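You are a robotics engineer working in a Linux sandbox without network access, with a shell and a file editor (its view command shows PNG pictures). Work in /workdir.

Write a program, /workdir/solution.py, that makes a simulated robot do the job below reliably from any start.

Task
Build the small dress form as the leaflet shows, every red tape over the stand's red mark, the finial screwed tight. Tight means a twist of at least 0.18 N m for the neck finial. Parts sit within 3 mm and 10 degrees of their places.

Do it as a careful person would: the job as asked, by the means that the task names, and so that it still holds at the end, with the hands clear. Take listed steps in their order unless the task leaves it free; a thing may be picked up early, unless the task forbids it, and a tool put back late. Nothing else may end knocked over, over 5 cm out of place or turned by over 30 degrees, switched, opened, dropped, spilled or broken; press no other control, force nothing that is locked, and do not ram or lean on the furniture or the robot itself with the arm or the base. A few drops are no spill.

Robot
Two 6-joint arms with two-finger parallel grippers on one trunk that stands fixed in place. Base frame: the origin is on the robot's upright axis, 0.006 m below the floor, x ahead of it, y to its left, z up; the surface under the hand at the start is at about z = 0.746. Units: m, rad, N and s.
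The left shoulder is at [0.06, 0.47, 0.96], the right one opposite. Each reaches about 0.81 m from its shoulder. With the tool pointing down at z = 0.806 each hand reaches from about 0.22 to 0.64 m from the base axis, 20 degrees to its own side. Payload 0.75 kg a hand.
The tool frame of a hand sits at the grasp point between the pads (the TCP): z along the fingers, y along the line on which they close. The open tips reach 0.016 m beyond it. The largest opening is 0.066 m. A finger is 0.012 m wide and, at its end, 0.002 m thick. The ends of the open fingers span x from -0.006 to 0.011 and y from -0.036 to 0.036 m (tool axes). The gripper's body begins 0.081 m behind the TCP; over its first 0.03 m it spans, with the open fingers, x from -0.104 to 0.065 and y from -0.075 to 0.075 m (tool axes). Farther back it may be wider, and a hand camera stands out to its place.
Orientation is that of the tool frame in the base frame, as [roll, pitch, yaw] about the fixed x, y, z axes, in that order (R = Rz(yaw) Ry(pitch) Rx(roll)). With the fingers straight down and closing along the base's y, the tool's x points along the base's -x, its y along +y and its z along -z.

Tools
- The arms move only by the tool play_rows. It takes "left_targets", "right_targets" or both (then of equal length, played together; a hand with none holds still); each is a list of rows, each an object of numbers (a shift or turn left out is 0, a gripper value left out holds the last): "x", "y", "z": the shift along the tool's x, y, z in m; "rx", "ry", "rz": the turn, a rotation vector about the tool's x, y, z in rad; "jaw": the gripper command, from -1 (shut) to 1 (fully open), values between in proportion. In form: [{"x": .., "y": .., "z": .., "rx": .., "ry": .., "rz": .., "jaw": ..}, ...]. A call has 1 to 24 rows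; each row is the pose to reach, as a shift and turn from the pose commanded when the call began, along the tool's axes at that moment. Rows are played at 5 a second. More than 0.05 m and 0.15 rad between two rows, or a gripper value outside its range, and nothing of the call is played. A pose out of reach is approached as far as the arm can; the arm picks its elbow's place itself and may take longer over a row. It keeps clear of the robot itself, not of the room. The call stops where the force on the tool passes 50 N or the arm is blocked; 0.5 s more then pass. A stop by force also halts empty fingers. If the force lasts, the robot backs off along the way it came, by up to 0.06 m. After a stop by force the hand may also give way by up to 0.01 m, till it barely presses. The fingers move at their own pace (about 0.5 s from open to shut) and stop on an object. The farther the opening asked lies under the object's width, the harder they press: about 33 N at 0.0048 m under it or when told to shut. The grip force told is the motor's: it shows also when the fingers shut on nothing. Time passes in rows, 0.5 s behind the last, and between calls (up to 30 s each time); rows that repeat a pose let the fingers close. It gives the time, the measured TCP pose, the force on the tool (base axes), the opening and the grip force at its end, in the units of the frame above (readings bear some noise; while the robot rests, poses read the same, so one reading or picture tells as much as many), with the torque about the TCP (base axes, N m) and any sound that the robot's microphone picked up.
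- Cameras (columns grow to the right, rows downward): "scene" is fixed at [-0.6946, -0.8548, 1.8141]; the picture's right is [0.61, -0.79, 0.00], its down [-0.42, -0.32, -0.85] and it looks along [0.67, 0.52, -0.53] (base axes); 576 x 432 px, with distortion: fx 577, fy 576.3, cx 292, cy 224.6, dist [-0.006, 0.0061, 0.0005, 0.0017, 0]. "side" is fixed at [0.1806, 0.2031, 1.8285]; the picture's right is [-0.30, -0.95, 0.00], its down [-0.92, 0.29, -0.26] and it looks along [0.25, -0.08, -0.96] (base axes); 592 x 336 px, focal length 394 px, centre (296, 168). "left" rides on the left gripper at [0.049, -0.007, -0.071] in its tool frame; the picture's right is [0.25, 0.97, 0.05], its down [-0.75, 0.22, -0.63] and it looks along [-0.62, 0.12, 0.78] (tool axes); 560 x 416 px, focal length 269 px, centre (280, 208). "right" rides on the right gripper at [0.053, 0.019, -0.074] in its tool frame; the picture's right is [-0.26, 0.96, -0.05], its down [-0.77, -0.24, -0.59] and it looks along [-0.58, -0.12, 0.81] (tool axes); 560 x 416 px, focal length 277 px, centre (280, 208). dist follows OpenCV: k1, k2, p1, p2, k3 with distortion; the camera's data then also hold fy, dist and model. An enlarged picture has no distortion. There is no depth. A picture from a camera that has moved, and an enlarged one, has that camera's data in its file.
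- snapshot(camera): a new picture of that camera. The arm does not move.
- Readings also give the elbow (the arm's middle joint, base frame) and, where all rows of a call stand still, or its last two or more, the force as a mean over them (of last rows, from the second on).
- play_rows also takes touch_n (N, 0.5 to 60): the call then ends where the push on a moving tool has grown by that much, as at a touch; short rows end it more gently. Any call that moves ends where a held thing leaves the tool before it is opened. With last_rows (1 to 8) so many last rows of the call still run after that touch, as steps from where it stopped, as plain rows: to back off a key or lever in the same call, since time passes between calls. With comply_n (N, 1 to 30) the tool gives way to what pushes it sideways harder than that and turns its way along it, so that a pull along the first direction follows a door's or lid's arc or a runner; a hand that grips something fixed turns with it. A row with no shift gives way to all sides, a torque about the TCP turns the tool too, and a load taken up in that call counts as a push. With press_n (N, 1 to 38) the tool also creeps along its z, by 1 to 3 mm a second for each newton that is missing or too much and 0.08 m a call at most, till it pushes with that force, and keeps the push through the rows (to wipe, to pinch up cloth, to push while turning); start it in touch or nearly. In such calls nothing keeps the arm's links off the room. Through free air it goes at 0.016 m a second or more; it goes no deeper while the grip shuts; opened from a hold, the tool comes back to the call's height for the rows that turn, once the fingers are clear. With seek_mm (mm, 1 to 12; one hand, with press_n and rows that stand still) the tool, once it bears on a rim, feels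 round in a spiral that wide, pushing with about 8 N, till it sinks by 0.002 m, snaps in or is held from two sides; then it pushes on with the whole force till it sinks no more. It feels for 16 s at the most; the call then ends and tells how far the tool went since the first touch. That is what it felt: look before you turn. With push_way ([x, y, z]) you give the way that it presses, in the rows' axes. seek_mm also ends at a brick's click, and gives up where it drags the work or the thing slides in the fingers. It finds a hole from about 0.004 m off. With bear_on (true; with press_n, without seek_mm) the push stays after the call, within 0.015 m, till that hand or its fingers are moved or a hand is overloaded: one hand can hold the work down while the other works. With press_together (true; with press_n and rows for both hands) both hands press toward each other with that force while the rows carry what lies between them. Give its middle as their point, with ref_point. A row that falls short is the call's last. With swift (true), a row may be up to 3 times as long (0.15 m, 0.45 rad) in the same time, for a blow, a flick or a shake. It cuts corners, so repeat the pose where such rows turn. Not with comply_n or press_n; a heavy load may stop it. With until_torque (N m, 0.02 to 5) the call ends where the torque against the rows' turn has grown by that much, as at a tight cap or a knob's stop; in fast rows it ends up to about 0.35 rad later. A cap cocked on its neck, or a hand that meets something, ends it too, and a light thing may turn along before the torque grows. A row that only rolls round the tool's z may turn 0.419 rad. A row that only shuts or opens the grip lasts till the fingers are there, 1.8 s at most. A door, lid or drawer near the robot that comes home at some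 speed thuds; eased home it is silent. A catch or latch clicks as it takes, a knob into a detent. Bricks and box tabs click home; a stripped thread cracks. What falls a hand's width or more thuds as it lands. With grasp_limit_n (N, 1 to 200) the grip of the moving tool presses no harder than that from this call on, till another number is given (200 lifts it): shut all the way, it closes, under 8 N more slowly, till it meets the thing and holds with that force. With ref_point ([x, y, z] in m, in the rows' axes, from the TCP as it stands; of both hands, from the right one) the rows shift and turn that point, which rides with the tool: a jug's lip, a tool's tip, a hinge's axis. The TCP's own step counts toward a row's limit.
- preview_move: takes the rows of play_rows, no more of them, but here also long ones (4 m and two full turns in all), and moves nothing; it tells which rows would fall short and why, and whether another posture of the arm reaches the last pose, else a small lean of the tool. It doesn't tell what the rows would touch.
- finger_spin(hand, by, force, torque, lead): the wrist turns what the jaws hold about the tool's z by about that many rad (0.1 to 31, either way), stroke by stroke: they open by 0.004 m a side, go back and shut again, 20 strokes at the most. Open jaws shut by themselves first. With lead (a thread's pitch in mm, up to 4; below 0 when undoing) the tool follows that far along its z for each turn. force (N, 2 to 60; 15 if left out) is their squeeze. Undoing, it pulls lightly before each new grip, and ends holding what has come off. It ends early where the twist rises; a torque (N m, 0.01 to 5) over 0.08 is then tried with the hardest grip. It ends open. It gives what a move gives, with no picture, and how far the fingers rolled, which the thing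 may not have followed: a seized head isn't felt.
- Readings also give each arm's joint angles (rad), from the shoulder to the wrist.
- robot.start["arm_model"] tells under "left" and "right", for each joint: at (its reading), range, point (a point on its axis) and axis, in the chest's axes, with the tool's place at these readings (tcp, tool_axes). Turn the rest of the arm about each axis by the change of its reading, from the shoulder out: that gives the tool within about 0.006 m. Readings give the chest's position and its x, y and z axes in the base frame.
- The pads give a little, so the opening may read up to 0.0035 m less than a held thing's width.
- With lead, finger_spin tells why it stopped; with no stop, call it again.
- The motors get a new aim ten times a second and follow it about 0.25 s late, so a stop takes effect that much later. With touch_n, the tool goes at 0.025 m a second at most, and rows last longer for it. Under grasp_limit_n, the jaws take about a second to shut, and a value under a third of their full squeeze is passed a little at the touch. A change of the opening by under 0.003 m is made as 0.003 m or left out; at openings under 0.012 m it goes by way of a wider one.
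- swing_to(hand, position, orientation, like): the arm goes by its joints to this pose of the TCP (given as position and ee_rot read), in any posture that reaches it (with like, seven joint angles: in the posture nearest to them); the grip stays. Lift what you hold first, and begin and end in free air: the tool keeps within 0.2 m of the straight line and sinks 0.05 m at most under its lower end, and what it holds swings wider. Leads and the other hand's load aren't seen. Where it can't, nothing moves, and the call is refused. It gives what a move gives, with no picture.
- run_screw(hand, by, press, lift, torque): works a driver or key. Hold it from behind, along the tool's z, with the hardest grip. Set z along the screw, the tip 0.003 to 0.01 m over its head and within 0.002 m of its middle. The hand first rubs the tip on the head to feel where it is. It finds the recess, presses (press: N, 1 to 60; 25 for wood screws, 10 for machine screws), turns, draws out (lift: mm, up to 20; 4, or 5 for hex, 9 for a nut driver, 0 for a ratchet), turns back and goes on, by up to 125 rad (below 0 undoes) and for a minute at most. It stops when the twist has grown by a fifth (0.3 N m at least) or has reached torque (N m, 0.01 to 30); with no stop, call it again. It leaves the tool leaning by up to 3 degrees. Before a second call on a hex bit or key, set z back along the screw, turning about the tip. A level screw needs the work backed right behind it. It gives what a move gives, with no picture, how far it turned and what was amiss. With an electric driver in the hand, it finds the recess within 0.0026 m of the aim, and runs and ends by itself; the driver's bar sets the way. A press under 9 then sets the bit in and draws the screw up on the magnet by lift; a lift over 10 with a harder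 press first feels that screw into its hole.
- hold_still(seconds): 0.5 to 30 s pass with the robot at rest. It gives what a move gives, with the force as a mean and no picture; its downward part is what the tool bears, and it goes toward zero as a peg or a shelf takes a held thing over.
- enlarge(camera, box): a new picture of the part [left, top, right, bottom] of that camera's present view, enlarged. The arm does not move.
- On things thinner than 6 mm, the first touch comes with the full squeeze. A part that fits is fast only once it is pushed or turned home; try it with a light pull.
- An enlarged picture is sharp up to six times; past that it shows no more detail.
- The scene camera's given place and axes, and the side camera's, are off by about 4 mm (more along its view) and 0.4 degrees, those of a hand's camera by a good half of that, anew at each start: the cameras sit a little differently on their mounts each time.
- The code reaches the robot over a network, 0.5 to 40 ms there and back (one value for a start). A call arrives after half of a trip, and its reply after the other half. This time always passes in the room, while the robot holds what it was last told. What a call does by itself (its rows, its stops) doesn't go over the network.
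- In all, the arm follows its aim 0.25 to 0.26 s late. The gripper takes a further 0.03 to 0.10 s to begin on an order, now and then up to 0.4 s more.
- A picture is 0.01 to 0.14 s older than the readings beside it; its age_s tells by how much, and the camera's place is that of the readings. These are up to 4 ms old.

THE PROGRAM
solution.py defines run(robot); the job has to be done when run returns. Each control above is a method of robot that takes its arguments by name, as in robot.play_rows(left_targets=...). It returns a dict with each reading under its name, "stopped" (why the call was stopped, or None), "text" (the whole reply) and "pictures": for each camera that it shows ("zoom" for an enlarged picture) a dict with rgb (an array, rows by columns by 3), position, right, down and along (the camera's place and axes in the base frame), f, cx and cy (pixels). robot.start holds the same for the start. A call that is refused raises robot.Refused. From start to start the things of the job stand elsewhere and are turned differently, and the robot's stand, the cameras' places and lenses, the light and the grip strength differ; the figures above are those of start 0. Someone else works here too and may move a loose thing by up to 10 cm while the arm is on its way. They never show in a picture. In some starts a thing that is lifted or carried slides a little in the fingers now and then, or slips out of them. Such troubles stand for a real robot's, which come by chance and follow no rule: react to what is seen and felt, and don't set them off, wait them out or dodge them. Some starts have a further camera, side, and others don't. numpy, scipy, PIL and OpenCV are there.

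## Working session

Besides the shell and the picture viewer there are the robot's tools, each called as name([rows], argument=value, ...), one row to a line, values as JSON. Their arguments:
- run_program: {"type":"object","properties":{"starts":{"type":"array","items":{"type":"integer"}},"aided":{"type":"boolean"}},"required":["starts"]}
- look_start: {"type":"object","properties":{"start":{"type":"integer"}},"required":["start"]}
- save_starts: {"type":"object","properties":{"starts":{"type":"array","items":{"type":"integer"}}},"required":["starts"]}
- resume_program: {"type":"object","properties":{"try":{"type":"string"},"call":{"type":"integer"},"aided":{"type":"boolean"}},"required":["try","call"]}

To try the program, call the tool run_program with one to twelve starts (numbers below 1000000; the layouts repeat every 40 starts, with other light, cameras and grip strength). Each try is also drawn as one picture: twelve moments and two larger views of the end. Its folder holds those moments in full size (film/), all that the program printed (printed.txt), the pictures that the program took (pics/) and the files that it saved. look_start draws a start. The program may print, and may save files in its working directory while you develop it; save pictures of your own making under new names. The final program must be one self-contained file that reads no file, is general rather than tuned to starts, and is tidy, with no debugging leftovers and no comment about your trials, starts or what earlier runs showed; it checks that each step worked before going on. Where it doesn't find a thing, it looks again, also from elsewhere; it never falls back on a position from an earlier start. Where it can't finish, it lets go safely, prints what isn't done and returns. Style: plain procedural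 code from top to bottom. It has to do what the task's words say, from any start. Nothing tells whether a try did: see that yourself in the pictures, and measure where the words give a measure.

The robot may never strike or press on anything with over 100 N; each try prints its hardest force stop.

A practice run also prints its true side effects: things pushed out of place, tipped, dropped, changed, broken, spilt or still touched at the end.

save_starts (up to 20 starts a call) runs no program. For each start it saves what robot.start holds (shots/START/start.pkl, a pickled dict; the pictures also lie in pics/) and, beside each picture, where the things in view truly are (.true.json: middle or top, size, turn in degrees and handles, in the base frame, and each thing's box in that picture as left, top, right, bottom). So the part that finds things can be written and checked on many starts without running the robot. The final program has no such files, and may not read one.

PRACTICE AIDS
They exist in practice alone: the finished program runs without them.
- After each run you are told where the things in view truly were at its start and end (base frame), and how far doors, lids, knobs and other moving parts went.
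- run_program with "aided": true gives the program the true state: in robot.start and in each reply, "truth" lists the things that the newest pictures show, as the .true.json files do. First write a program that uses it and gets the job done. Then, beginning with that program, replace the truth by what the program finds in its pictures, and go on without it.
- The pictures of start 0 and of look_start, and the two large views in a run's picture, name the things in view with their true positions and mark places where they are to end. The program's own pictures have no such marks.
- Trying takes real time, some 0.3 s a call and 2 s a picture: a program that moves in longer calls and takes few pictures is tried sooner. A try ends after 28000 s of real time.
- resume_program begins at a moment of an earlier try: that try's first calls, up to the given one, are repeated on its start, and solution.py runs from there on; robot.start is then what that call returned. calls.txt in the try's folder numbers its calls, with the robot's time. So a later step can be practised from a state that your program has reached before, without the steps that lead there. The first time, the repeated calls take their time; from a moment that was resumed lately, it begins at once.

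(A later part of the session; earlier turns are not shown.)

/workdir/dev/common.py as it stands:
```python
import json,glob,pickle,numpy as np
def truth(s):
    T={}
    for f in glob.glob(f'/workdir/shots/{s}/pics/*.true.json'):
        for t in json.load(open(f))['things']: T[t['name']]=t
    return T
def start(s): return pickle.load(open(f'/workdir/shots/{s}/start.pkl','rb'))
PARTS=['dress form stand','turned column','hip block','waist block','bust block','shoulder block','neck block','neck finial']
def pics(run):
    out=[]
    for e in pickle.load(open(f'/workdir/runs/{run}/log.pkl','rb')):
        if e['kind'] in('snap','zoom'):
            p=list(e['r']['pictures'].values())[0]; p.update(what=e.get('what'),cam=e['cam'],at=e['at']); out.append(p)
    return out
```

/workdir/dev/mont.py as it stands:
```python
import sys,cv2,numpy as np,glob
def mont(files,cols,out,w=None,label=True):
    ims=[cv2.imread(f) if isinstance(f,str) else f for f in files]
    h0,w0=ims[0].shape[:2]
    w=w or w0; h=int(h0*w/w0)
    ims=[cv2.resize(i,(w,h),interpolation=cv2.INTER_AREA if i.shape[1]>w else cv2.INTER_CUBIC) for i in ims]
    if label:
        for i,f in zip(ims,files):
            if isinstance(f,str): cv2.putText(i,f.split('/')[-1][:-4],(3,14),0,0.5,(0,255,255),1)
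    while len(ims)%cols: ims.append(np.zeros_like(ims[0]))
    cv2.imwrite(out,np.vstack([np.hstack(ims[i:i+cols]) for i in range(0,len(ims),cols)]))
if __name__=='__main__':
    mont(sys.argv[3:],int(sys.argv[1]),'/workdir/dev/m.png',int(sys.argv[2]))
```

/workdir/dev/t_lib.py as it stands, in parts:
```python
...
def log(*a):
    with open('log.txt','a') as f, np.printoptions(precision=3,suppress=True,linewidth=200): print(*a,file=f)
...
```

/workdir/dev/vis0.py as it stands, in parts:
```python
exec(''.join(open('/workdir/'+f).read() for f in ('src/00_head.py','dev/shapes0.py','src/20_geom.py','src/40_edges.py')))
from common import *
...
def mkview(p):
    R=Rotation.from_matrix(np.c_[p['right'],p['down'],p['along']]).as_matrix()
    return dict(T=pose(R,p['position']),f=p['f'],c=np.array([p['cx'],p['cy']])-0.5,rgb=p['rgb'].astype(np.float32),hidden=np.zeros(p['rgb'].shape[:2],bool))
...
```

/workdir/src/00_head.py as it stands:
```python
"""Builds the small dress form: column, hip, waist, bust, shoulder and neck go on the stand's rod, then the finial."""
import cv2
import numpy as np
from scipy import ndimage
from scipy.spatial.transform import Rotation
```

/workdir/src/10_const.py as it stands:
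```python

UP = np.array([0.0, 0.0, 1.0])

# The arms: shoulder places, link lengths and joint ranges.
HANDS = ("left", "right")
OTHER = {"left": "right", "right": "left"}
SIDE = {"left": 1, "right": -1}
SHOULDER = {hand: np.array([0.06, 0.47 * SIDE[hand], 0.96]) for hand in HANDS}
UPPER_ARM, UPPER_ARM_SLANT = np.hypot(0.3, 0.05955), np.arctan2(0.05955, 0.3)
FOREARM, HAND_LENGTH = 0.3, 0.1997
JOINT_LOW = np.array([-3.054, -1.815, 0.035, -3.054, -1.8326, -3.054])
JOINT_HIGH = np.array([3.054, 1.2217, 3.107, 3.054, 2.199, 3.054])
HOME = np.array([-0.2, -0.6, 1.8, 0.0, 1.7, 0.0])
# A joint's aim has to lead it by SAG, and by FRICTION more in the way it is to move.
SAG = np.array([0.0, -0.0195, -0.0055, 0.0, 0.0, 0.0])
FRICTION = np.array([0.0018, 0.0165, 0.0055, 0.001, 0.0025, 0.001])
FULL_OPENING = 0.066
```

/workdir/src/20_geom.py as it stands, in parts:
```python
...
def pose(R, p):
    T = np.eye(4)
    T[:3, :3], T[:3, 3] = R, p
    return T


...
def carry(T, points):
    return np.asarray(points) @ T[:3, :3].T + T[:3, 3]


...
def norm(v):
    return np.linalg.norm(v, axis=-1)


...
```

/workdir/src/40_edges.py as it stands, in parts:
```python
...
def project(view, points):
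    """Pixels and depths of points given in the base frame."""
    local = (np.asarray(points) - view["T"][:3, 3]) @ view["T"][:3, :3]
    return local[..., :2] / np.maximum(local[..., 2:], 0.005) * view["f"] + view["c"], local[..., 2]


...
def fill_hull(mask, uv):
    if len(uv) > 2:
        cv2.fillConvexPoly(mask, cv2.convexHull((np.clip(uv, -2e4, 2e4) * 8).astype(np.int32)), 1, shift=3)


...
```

run_program(starts=[37], aided=true)

```text
start 37: the program ran to its end; ended at 88 s after 42 calls; force stops 0; side effects: none; picture: runs/013_start37/film.png
truly, at the start (base frame, m): dress form stand middle [0.564, 0.005, 0.874], turned 43.0 degrees; turned column middle [0.449, 0.106, 0.771], turned 20.0 degrees; hip block middle [0.477, 0.27, 0.771], turned 44.0 degrees; waist block middle [0.442, 0.391, 0.769], turned -61.0 degrees; bust block middle [0.526, -0.169, 0.768], turned -173.0 degrees; shoulder block middle [0.308, -0.314, 0.765], turned -142.0 degrees; neck block middle [0.388, 0.094, 0.758], turned -84.0 degrees; neck finial middle [0.45, -0.245, 0.763], turned 140.0 degrees
truly, at the end (base frame, m): dress form stand middle [0.564, 0.005, 0.874], turned 43.0 degrees; turned column middle [0.449, 0.106, 0.771], turned 20.0 degrees; hip block middle [0.477, 0.27, 0.771], turned 44.0 degrees; waist block middle [0.442, 0.391, 0.769], turned -61.0 degrees; bust block middle [0.526, -0.169, 0.768], turned -173.0 degrees; shoulder block middle [0.308, -0.314, 0.765], turned -142.0 degrees; neck block middle [0.388, 0.094, 0.758], turned -84.0 degrees; neck finial middle [0.45, -0.245, 0.763], turned 140.0 degrees
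```

```bash
cd /workdir/dev && cat ../runs/013_start37/log.txt | cut -c1-200 | head -5; cat > fing.py <<'EOF'
from vis0 import *
P=pickle.load(open('../runs/013_start37/pics.pkl','rb')); ims=[]
FINGER=np.array([(x,y,z) for z,xs,ys in [(16,(-4,4),(0,3)),(-45,(-12,12),(0,22)),(-81,(-20,20),(-5,25))] for x in xs for y in ys])/1000
for p in P:
    v=mkview(p); h='left' if p['what']=='other' else p['cam']; T=pose(Rotation.from_euler('xyz',p['at'][h+'_ee_rot']).as_matrix(),p['at'][h+'_position'])
    im=np.ascontiguousarray((255*(p['rgb'][:,:,::-1]/255)**0.6).astype(np.uint8))
    for s in (-1,1):
        uv,d=project(v,carry(T,(FINGER+[0,p['at'][h+'_opening']/2,0])*[1,s,1]))
        if p['what']=='jaw':
            for k in (0,4): cv2.polylines(im,[cv2.convexHull(uv[k:k+8].astype(np.int32))],True,(0,0,255))
    ims.append(im)
mont([ims[i] for i in (0,1,3,5,6,7,8,9,10)],3,'m.png',560)
EOF
python3 fing.py
```

```text
cat: ../runs/013_start37/log.txt: No such file or directory
```

View /workdir/dev/m.png

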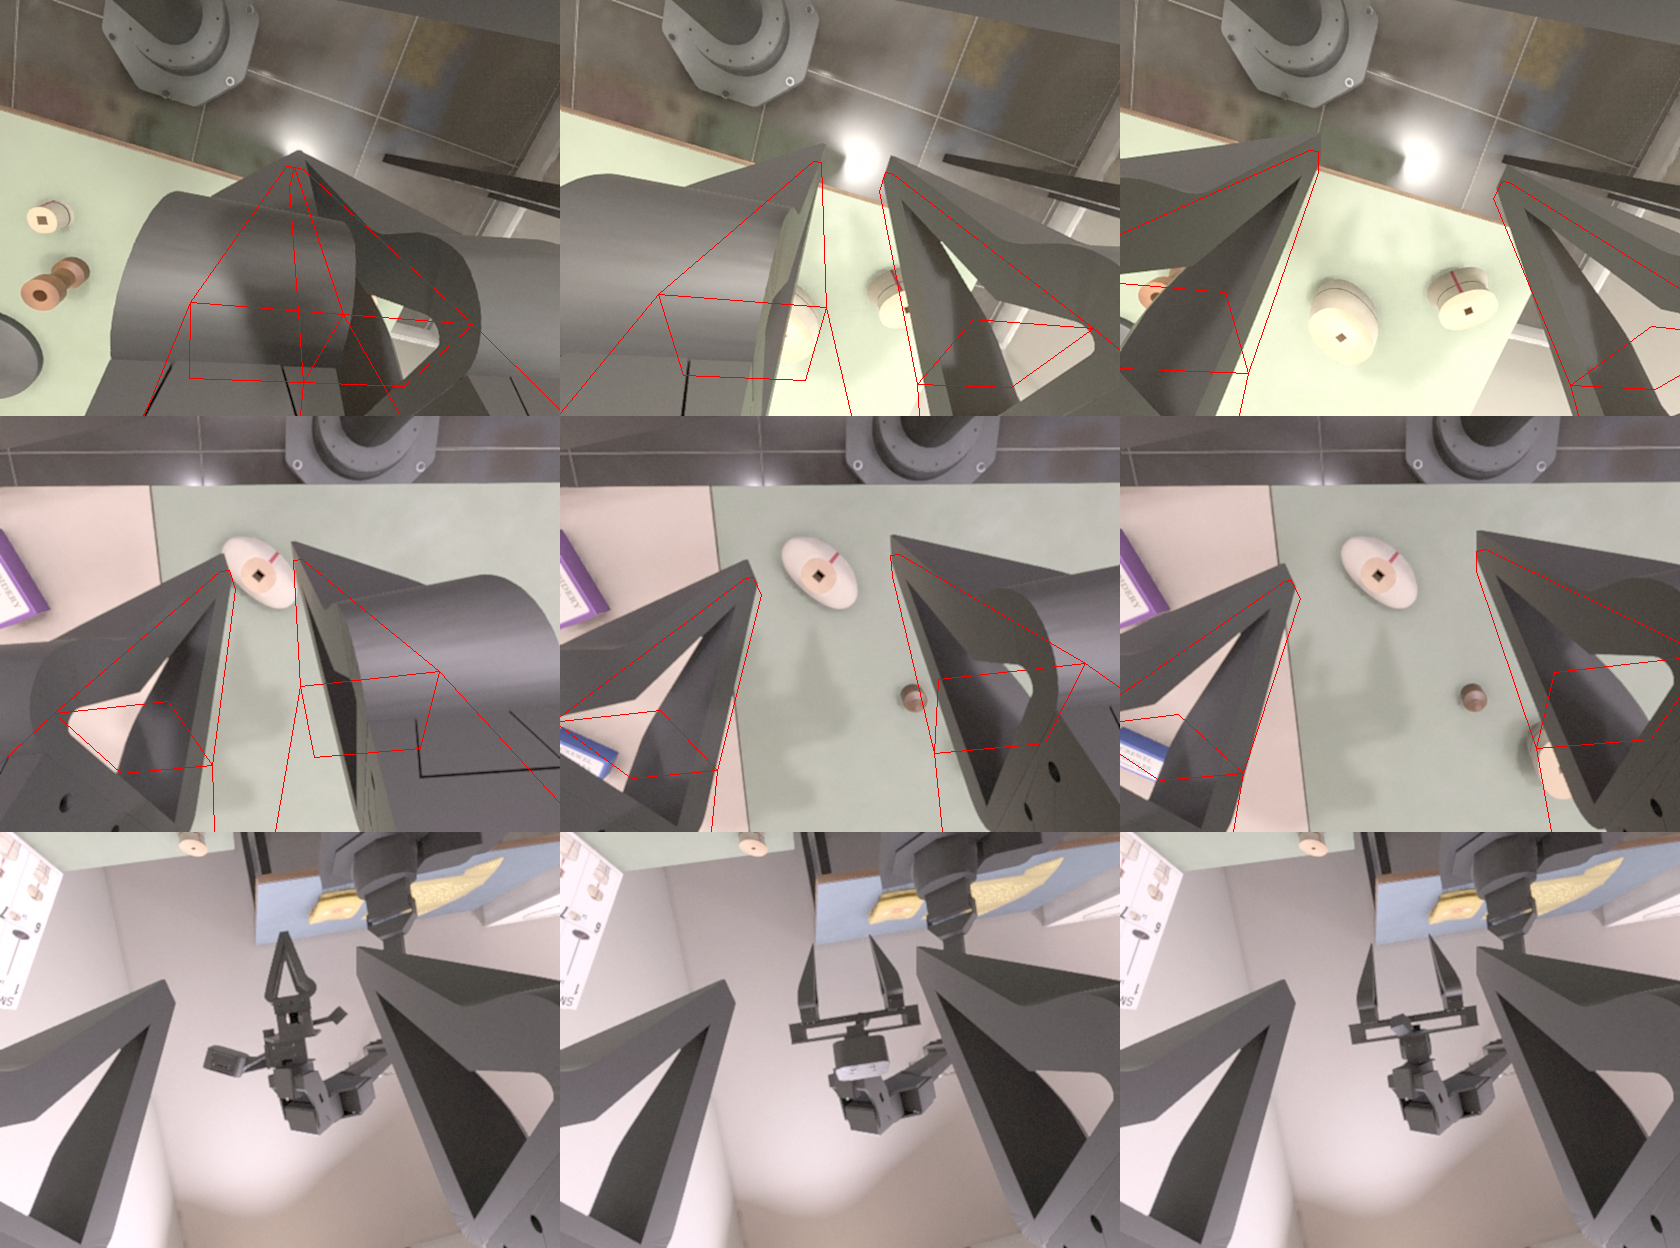

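```bash
cd /workdir/dev && cat > fing2.py <<'EOF'
from vis0 import *
from scipy.optimize import least_squares
P=pickle.load(open('../runs/013_start37/pics.pkl','rb'))
def TT(p,h): return pose(Rotation.from_euler('xyz',p['at'][h+'_ee_rot']).as_matrix(),p['at'][h+'_position'])
def tri(obs):
    def f(x): return np.concatenate([project(mkview(P[i]),carry(TT(P[i],P[i]['cam']),(x+[0,P[i]['at'][P[i]['cam']+'_opening']/2,0])*[1,s,1]))[0]-uv for i,s,uv in obs])
    r=least_squares(f,[0,0,0]); return r.x*1000,r.fun
print([p['at'][p['cam']+'_opening'] for p in P])
print(tri([(3,-1,(200,133)),(3,1,(384,165)),(0,1,(299,151)),(1,-1,(265,144)),(1,1,(330,156))]))
print(tri([(3,-1,(200,168)),(3,1,(375,197))]))
print(tri([(7,-1,(164,147)),(7,1,(357,115)),(5,-1,(223,137)),(5,1,(291,125))]))
print(tri([(7,-1,(177,180)),(7,1,(358,153))]))
ims=[]
for i,ax in ((8,0),(9,1),(10,1)):
    p=P[i]; v=mkview(p); a,b=np.meshgrid(np.arange(-130,130,.5),np.arange(-230,50,.5)); X=np.zeros(a.shape+(3,)); X[...,ax]=a/1000; X[...,2]=b/1000
    im=cv2.remap((255*(p['rgb'][:,:,::-1]/255)**0.6).astype(np.uint8),project(v,carry(TT(p,'left'),X))[0].astype(np.float32),None,cv2.INTER_CUBIC)
    im[20::40,::3]=(0,0,255); im[::3,20::40]=(0,0,255); im[460]=(255,0,0); im[:,260]=(255,0,0); ims.append(im)
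mont(ims,3,'m.png',520)
EOF
python3 fing2.py
```

```text
[0.0, 0.023, 0.049, 0.066, 0.0, 0.023, 0.049, 0.066, 0.066, 0.066, 0.066]
(array([ 9.1 ,  0.24, 19.4 ]), array([ 0.32, -0.05,  1.28, -0.36, -0.88, -0.47, -1.24,  0.75, -0.96, -0.11]))
(array([-1.75, -0.8 , 14.59]), array([-0.18,  1.16,  0.19, -1.29]))
(array([10.81,  0.2 , 16.39]), array([-0.2 ,  0.  , -0.2 ,  0.16,  0.08, -0.47,  0.25,  0.3 ]))
(array([-2.13,  0.17, 14.75]), array([ 0.03,  0.17, -0.02, -0.16]))
```

View /workdir/dev/m.png

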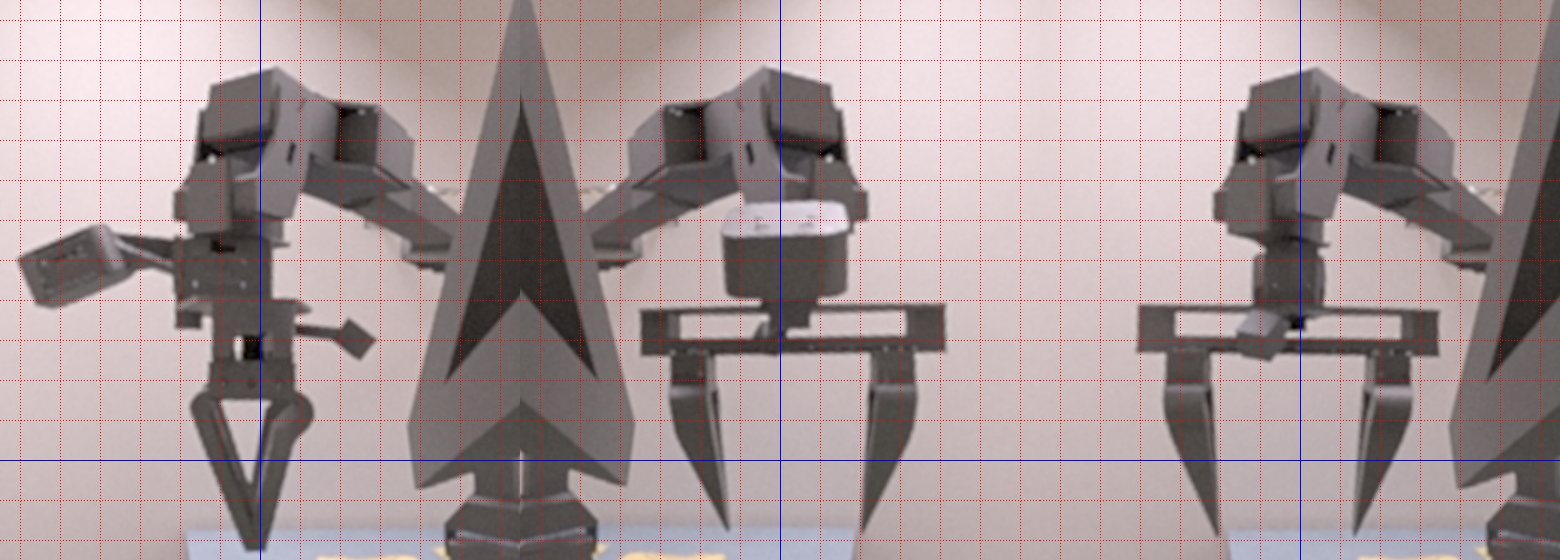

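```bash
cd /workdir/dev && cat > fing3.py <<'EOF'
from vis0 import *
P=pickle.load(open('../runs/013_start37/pics.pkl','rb'))
ims=[]
for i,s in ((3,1),(7,-1)):
    p=P[i]; v=mkview(p); a,b=np.meshgrid(np.arange(-200,200,1),np.arange(-200,200,1)); X=np.dstack([0.06+a/1000,0.47*s-b/1000,0*a+0.85])
    im=cv2.remap((255*(p['rgb'][:,:,::-1]/255)**0.6).astype(np.uint8),project(v,X)[0].astype(np.float32),None,cv2.INTER_CUBIC)
    im[::50,::3]=(0,0,255); im[::3,::50]=(0,0,255); ims.append(im)
for s in (36,37,3,13): ims.append((255*(cv2.imread(glob.glob(f'../shots/{s}/pics/*scene.png')[0])/255)**0.6).astype(np.uint8))
mont(ims,3,'m.png',520)
EOF
python3 fing3.py
```

```text
(no output)
```

View /workdir/dev/m.png

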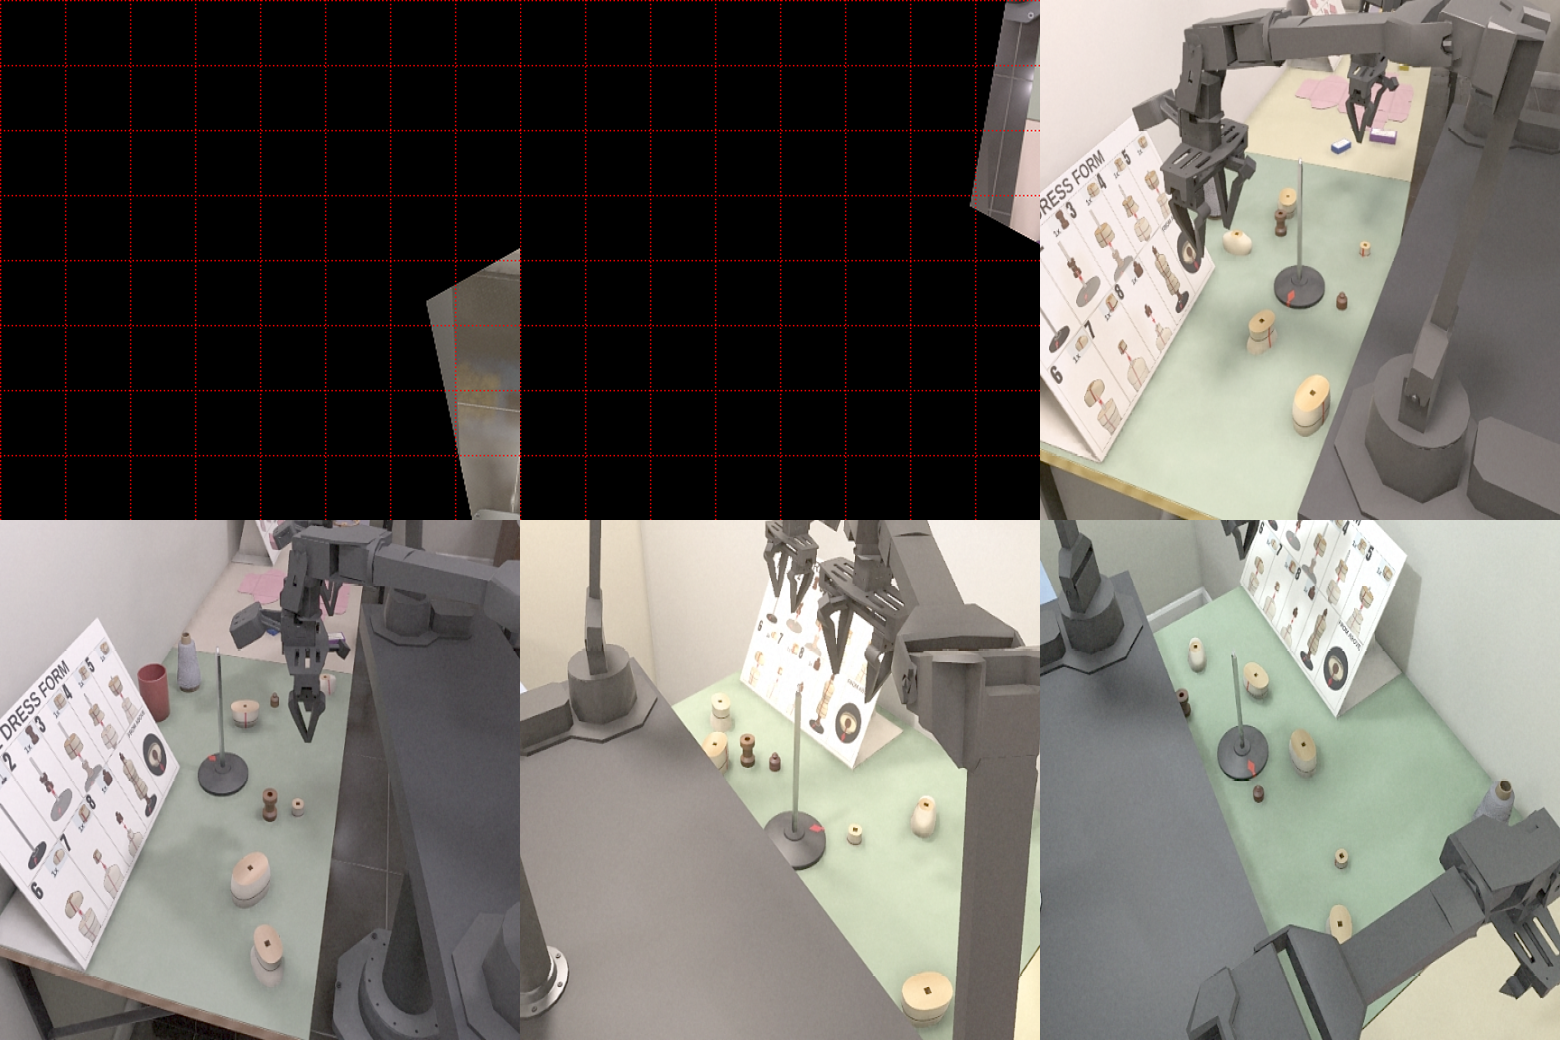

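```bash
cd /workdir/dev && cat > fing4.py <<'EOF'
from vis0 import *
for s,pts in ((36,[(1410-1040,205),(1300-1040,505)]),(3,[(632-520,662-520),(900-520,1035-520)]),(13,[(1130-1040,572-520),(1290-1040,890-520)]),(37,[(363,605-520),(440,960-520)])):
    p=start(s)['pictures']['scene']; v=mkview(p); H,W=p['rgb'].shape[:2]
    for z in (0.82,0.833):
        o=[]
        for u,w in pts:
            d=v['T'][:3,:3]@np.r_[(np.array([u*W/520,w*H/520])-v['c'])/v['f'],1]; o.append(v['T'][:3,3]+d*(z-v['T'][2,3])/d[2])
        print(s,np.round(o,3).tolist())
ims=[]
for r in ('009_start3','009_start17','009_start23'):
    ims+=[p['rgb'][:,:,::-1] for p in pics(r) if p['what']=='survey']
mont([np.ascontiguousarray(i) for i in ims],5,'m.png',340)
EOF
python3 fing4.py; cat mont.py
```

```text
36 [[0.179, -0.074, 0.82], [0.176, 0.585, 0.82]]
36 [[0.175, -0.051, 0.833], [0.173, 0.594, 0.833]]
3 [[0.171, 0.625, 0.82], [0.161, -0.3, 0.82]]
3 [[0.163, 0.6, 0.833], [0.154, -0.305, 0.833]]
13 [[0.176, 0.618, 0.82], [0.234, -0.189, 0.82]]
13 [[0.174, 0.601, 0.833], [0.231, -0.195, 0.833]]
37 [[0.182, -0.585, 0.82], [0.181, 0.421, 0.82]]
37 [[0.187, -0.553, 0.833], [0.186, 0.43, 0.833]]
import sys,cv2,numpy as np,glob
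def mont(files,cols,out,w=None,label=True):
    ims=[cv2.imread(f) if isinstance(f,str) else f for f in files]
    h0,w0=ims[0].shape[:2]
    w=w or w0; h=int(h0*w/w0)
    ims=[cv2.resize(i,(w,h),interpolation=cv2.INTER_AREA if i.shape[1]>w else cv2.INTER_CUBIC) for i in ims]
    if label:
        for i,f in zip(ims,files):
            if isinstance(f,str): cv2.putText(i,f.split('/')[-1][:-4],(3,14),0,0.5,(0,255,255),1)
    while len(ims)%cols: ims.append(np.zeros_like(ims[0]))
    cv2.imwrite(out,np.vstack([np.hstack(ims[i:i+cols]) for i in range(0,len(ims),cols)]))
if __name__=='__main__':
    mont(sys.argv[3:],int(sys.argv[1]),'/workdir/dev/m.png',int(sys.argv[2]))
```

View /workdir/dev/m.png

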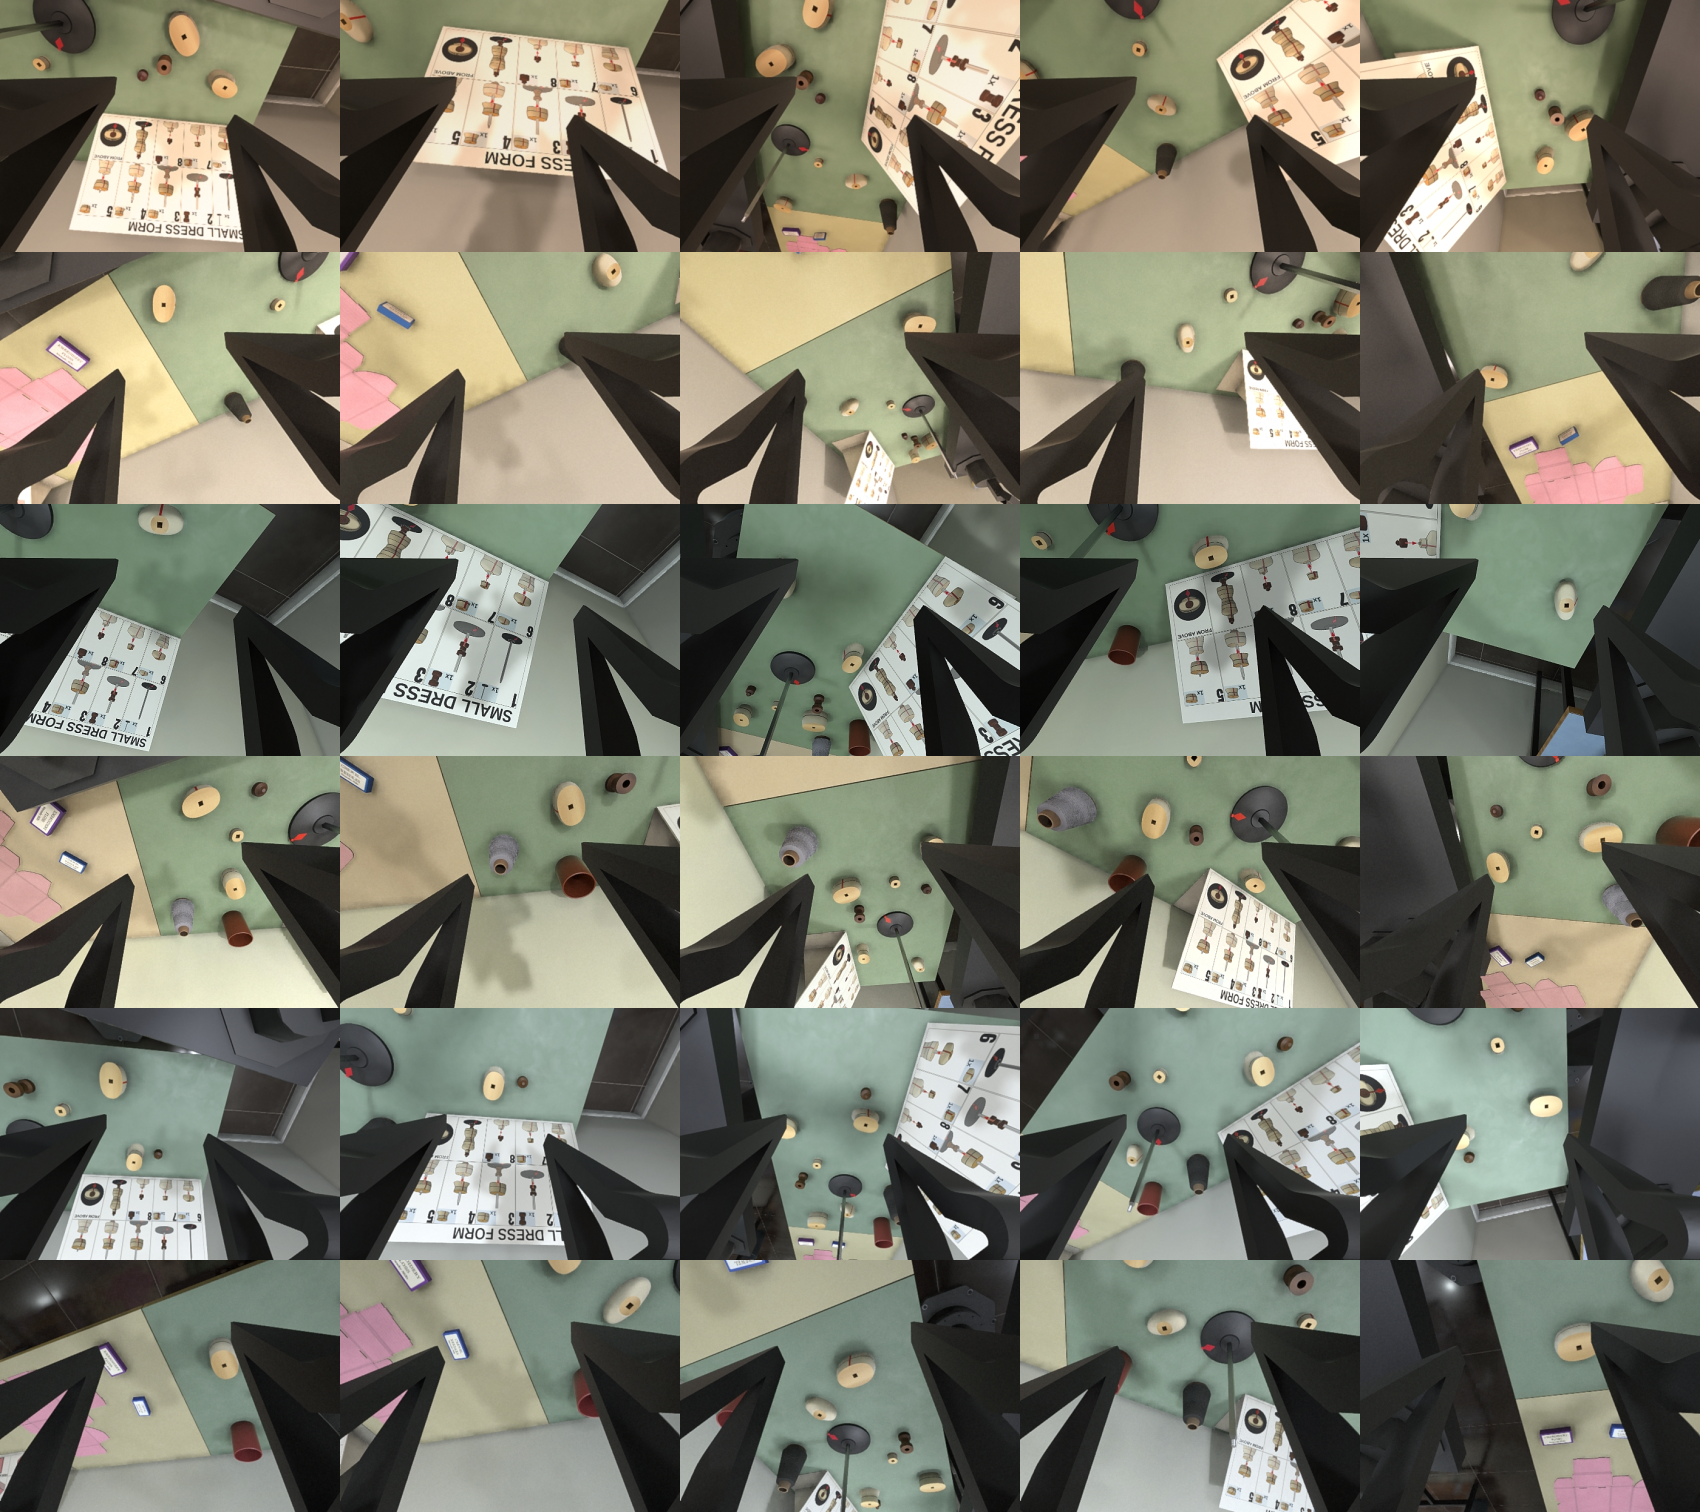

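```bash
cd /workdir && cat >> src/10_const.py <<'EOF'

# The gripper in its tool frame, in mm. A finger is given by sections (z, x from, x to, y from, y to) outward of its pad.
FINGER_SECTIONS = [(17, -4, 11, 0, 3), (-35, -19, 25, 1, 24), (-44, -22, 31, 2, 28), (-53, -20, 26, 2, 28), (-72, -14, 22, 3, 28)]
FINGER = np.array([[(x, y, s[0]) for x in s[1:3] for y in s[3:]] for s in FINGER_SECTIONS]) / 1000
EOF
cat > src/45_table.py <<'EOF'

# ---------------------------------------------------------------- telling things from the table

def finger_mask(view, tool, opening):
    mask = np.zeros(view["rgb"].shape[:2], np.uint8)
    for side in (-1, 1):
        uv, depth = project(view, carry(tool, (FINGER + [0, opening / 2, 0]) * [1, side, 1]))
        for k in range(len(FINGER) - 1):
            fill_hull(mask, uv[k:k + 2].reshape(-1, 2))
    return cv2.distanceTransform(1 - mask, cv2.DIST_L2, 3) < 0.03 * view["f"]


def on_level(view, uv, z):
    """Where the rays through these pixels meet the height z; far off for rays that don't."""
    ray = np.concatenate([(uv - view["c"]) / view["f"], np.ones(uv.shape[:-1] + (1,))], -1) @ view["T"][:3, :3].T
    return view["T"][:3, 3] + ray * (z - view["T"][2, 3]) / np.minimum(ray[..., 2:], -1e-3)


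def pixel_grid(view):
    return np.indices(view["rgb"].shape[:2])[::-1].transpose(1, 2, 0)


def tint(view):
    """Redness and blueness against green, which shadows leave nearly as they are."""
    light = np.log(cv2.GaussianBlur(view["rgb"], (0, 0), 1.0) + 8)
    return light[..., ::2] - light[..., 1:2]


def common_tints(tints):
    count = np.histogram2d(*tints.T, 120, [(-1.2, 1.2)] * 2)[0]
    count = ndimage.gaussian_filter(count, 1.2)
    peaks = np.argwhere((count == ndimage.maximum_filter(count, 5)) & (count > 0.15 * count.max()))
    return sorted(((peaks + 0.5) * 0.02 - 1.2).tolist(), key=lambda t: t[0] + 0.3 * t[1])


def table_tint(views, table_z):
    """The greenest of the colours that are common in the work space."""
    tints = []
    for view in views:
        at = on_level(view, pixel_grid(view), table_z)
        near = (norm((at[..., :2] - [0.4, 0]) / [0.2, 0.38]) < 1) & ~view["hidden"] & (view["rgb"][..., 1] > 55)
        tints.append(tint(view)[near])
    return np.array(common_tints(np.concatenate(tints))[0])


def like_tint(view, colour):
    """Mask of the pixels that show a bare top of about this tint."""
    tints, green = tint(view), cv2.GaussianBlur(view["rgb"][..., 1], (0, 0), 1.0)
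    mask = np.zeros(green.shape, bool)
    for width in (0.09, 0.06):
        near = (norm(tints - colour) < width) & ~view["hidden"] & (green > 55)
        if near.sum() < 1500:
            return mask
        colour = np.median(tints[near], 0)
    mask = (norm((tints - colour) / [0.07, 0.1]) < 1) & (green > 0.35 * np.median(green[near])) & ~view["hidden"]
    labels, _ = ndimage.label(ndimage.binary_opening(mask))
    return (labels > 0) & (np.bincount(labels.ravel())[labels] > 400)


def blobs(view, bare, table_z):
    """Patches of a part's size with mostly bare table round them: their places, and whether they are dark."""
    labels, count = ndimage.label(ndimage.binary_opening(~bare & ~view["hidden"], iterations=2))
    found = []
    for k, box in enumerate(ndimage.find_objects(labels), 1):
        box = tuple(slice(max(s.start - 5, 0), s.stop + 5) for s in box)
        patch = labels[box] == k
        depth = ndimage.distance_transform_edt(np.pad(patch, 1))[1:-1, 1:-1]
        uv = np.argwhere(depth > 0.6 * depth.max()).mean(0)[::-1] + [box[1].start, box[0].start]
        place = on_level(view, uv, table_z + 0.016)
        pixel = project(view, place)[1] / view["f"]
        ring = ndimage.binary_dilation(patch, iterations=4) & ~patch
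        if 0.006 < depth.max() * pixel < 0.08 and patch.sum() * pixel ** 2 < 0.025 and bare[box][ring].mean() > 0.45 and 0 < pixel < 0.0025:
            shade = np.percentile(view["rgb"][box][depth > 0.4 * depth.max()][:, 1], 70) / np.median(view["rgb"][box][ring][:, 1])
            found.append(dict(place=place, radius=depth.max() * pixel, shade=shade))
    return found
EOF
cd dev && python3 - <<'EOF'
s=open('vis0.py').read()
s=s.replace("'src/00_head.py','dev/shapes0.py','src/20_geom.py','src/40_edges.py'","'src/00_head.py','src/10_const.py','dev/shapes0.py','src/20_geom.py','src/30_arm.py','src/40_edges.py','src/45_table.py'")
s=s.replace("MESH={n","SHAPES.update(pickle.load(open('/workdir/dev/shapes.pkl','rb')))\nMESH={n")
s+='''
def TT(at,h): return pose(Rotation.from_euler('xyz',at[h+'_ee_rot']).as_matrix(),at[h+'_position'])
def hview(p):
    v=mkview(p); v['hidden']=finger_mask(v,TT(p['at'],p['cam']),p['at'][p['cam']+'_opening']); return v
'''
open('vis0.py','w').write(s)
EOF
cat > seg.py <<'EOF'
from vis0 import *
import sys,time
ims=[]
for r in sys.argv[1:]:
    P=pics(r)
    for h in HANDS:
        V=[hview(p) for p in P if p['what']=='survey' and p['cam']==h]; t=time.time(); c=table_tint(V,0.742)
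        for v in V:
            b=like_tint(v,c); im=v['rgb'][:,:,::-1].astype(np.uint8); im[b]=im[b]//2+np.uint8([120,0,0]); im[v['hidden']]=im[v['hidden']]//2+np.uint8([0,0,70])
            for B in blobs(v,b,0.742):
                uv,d=project(v,B['place']); cv2.circle(im,tuple(uv.astype(int)),int(B['radius']*v['f']/d),(0,255,255)); cv2.putText(im,'%d %.1f'%(B['radius']*1000,B['shade']),tuple(uv.astype(int)+8),0,.6,(255,255,255),2)
            ims.append(im)
        print(c,time.time()-t)
mont(ims,5,'m.png',340)
EOF
python3 seg.py 009_start3 009_start17 009_start9
```

```text
[-0.03 -0.27] 0.36591315269470215
[-0.05 -0.21] 0.3403186798095703
[-0.17 -0.17] 0.3117072582244873
[-0.11 -0.19] 0.3086252212524414
[-0.09 -0.27] 0.3029615879058838
[-0.03 -0.17] 0.31241583824157715
```

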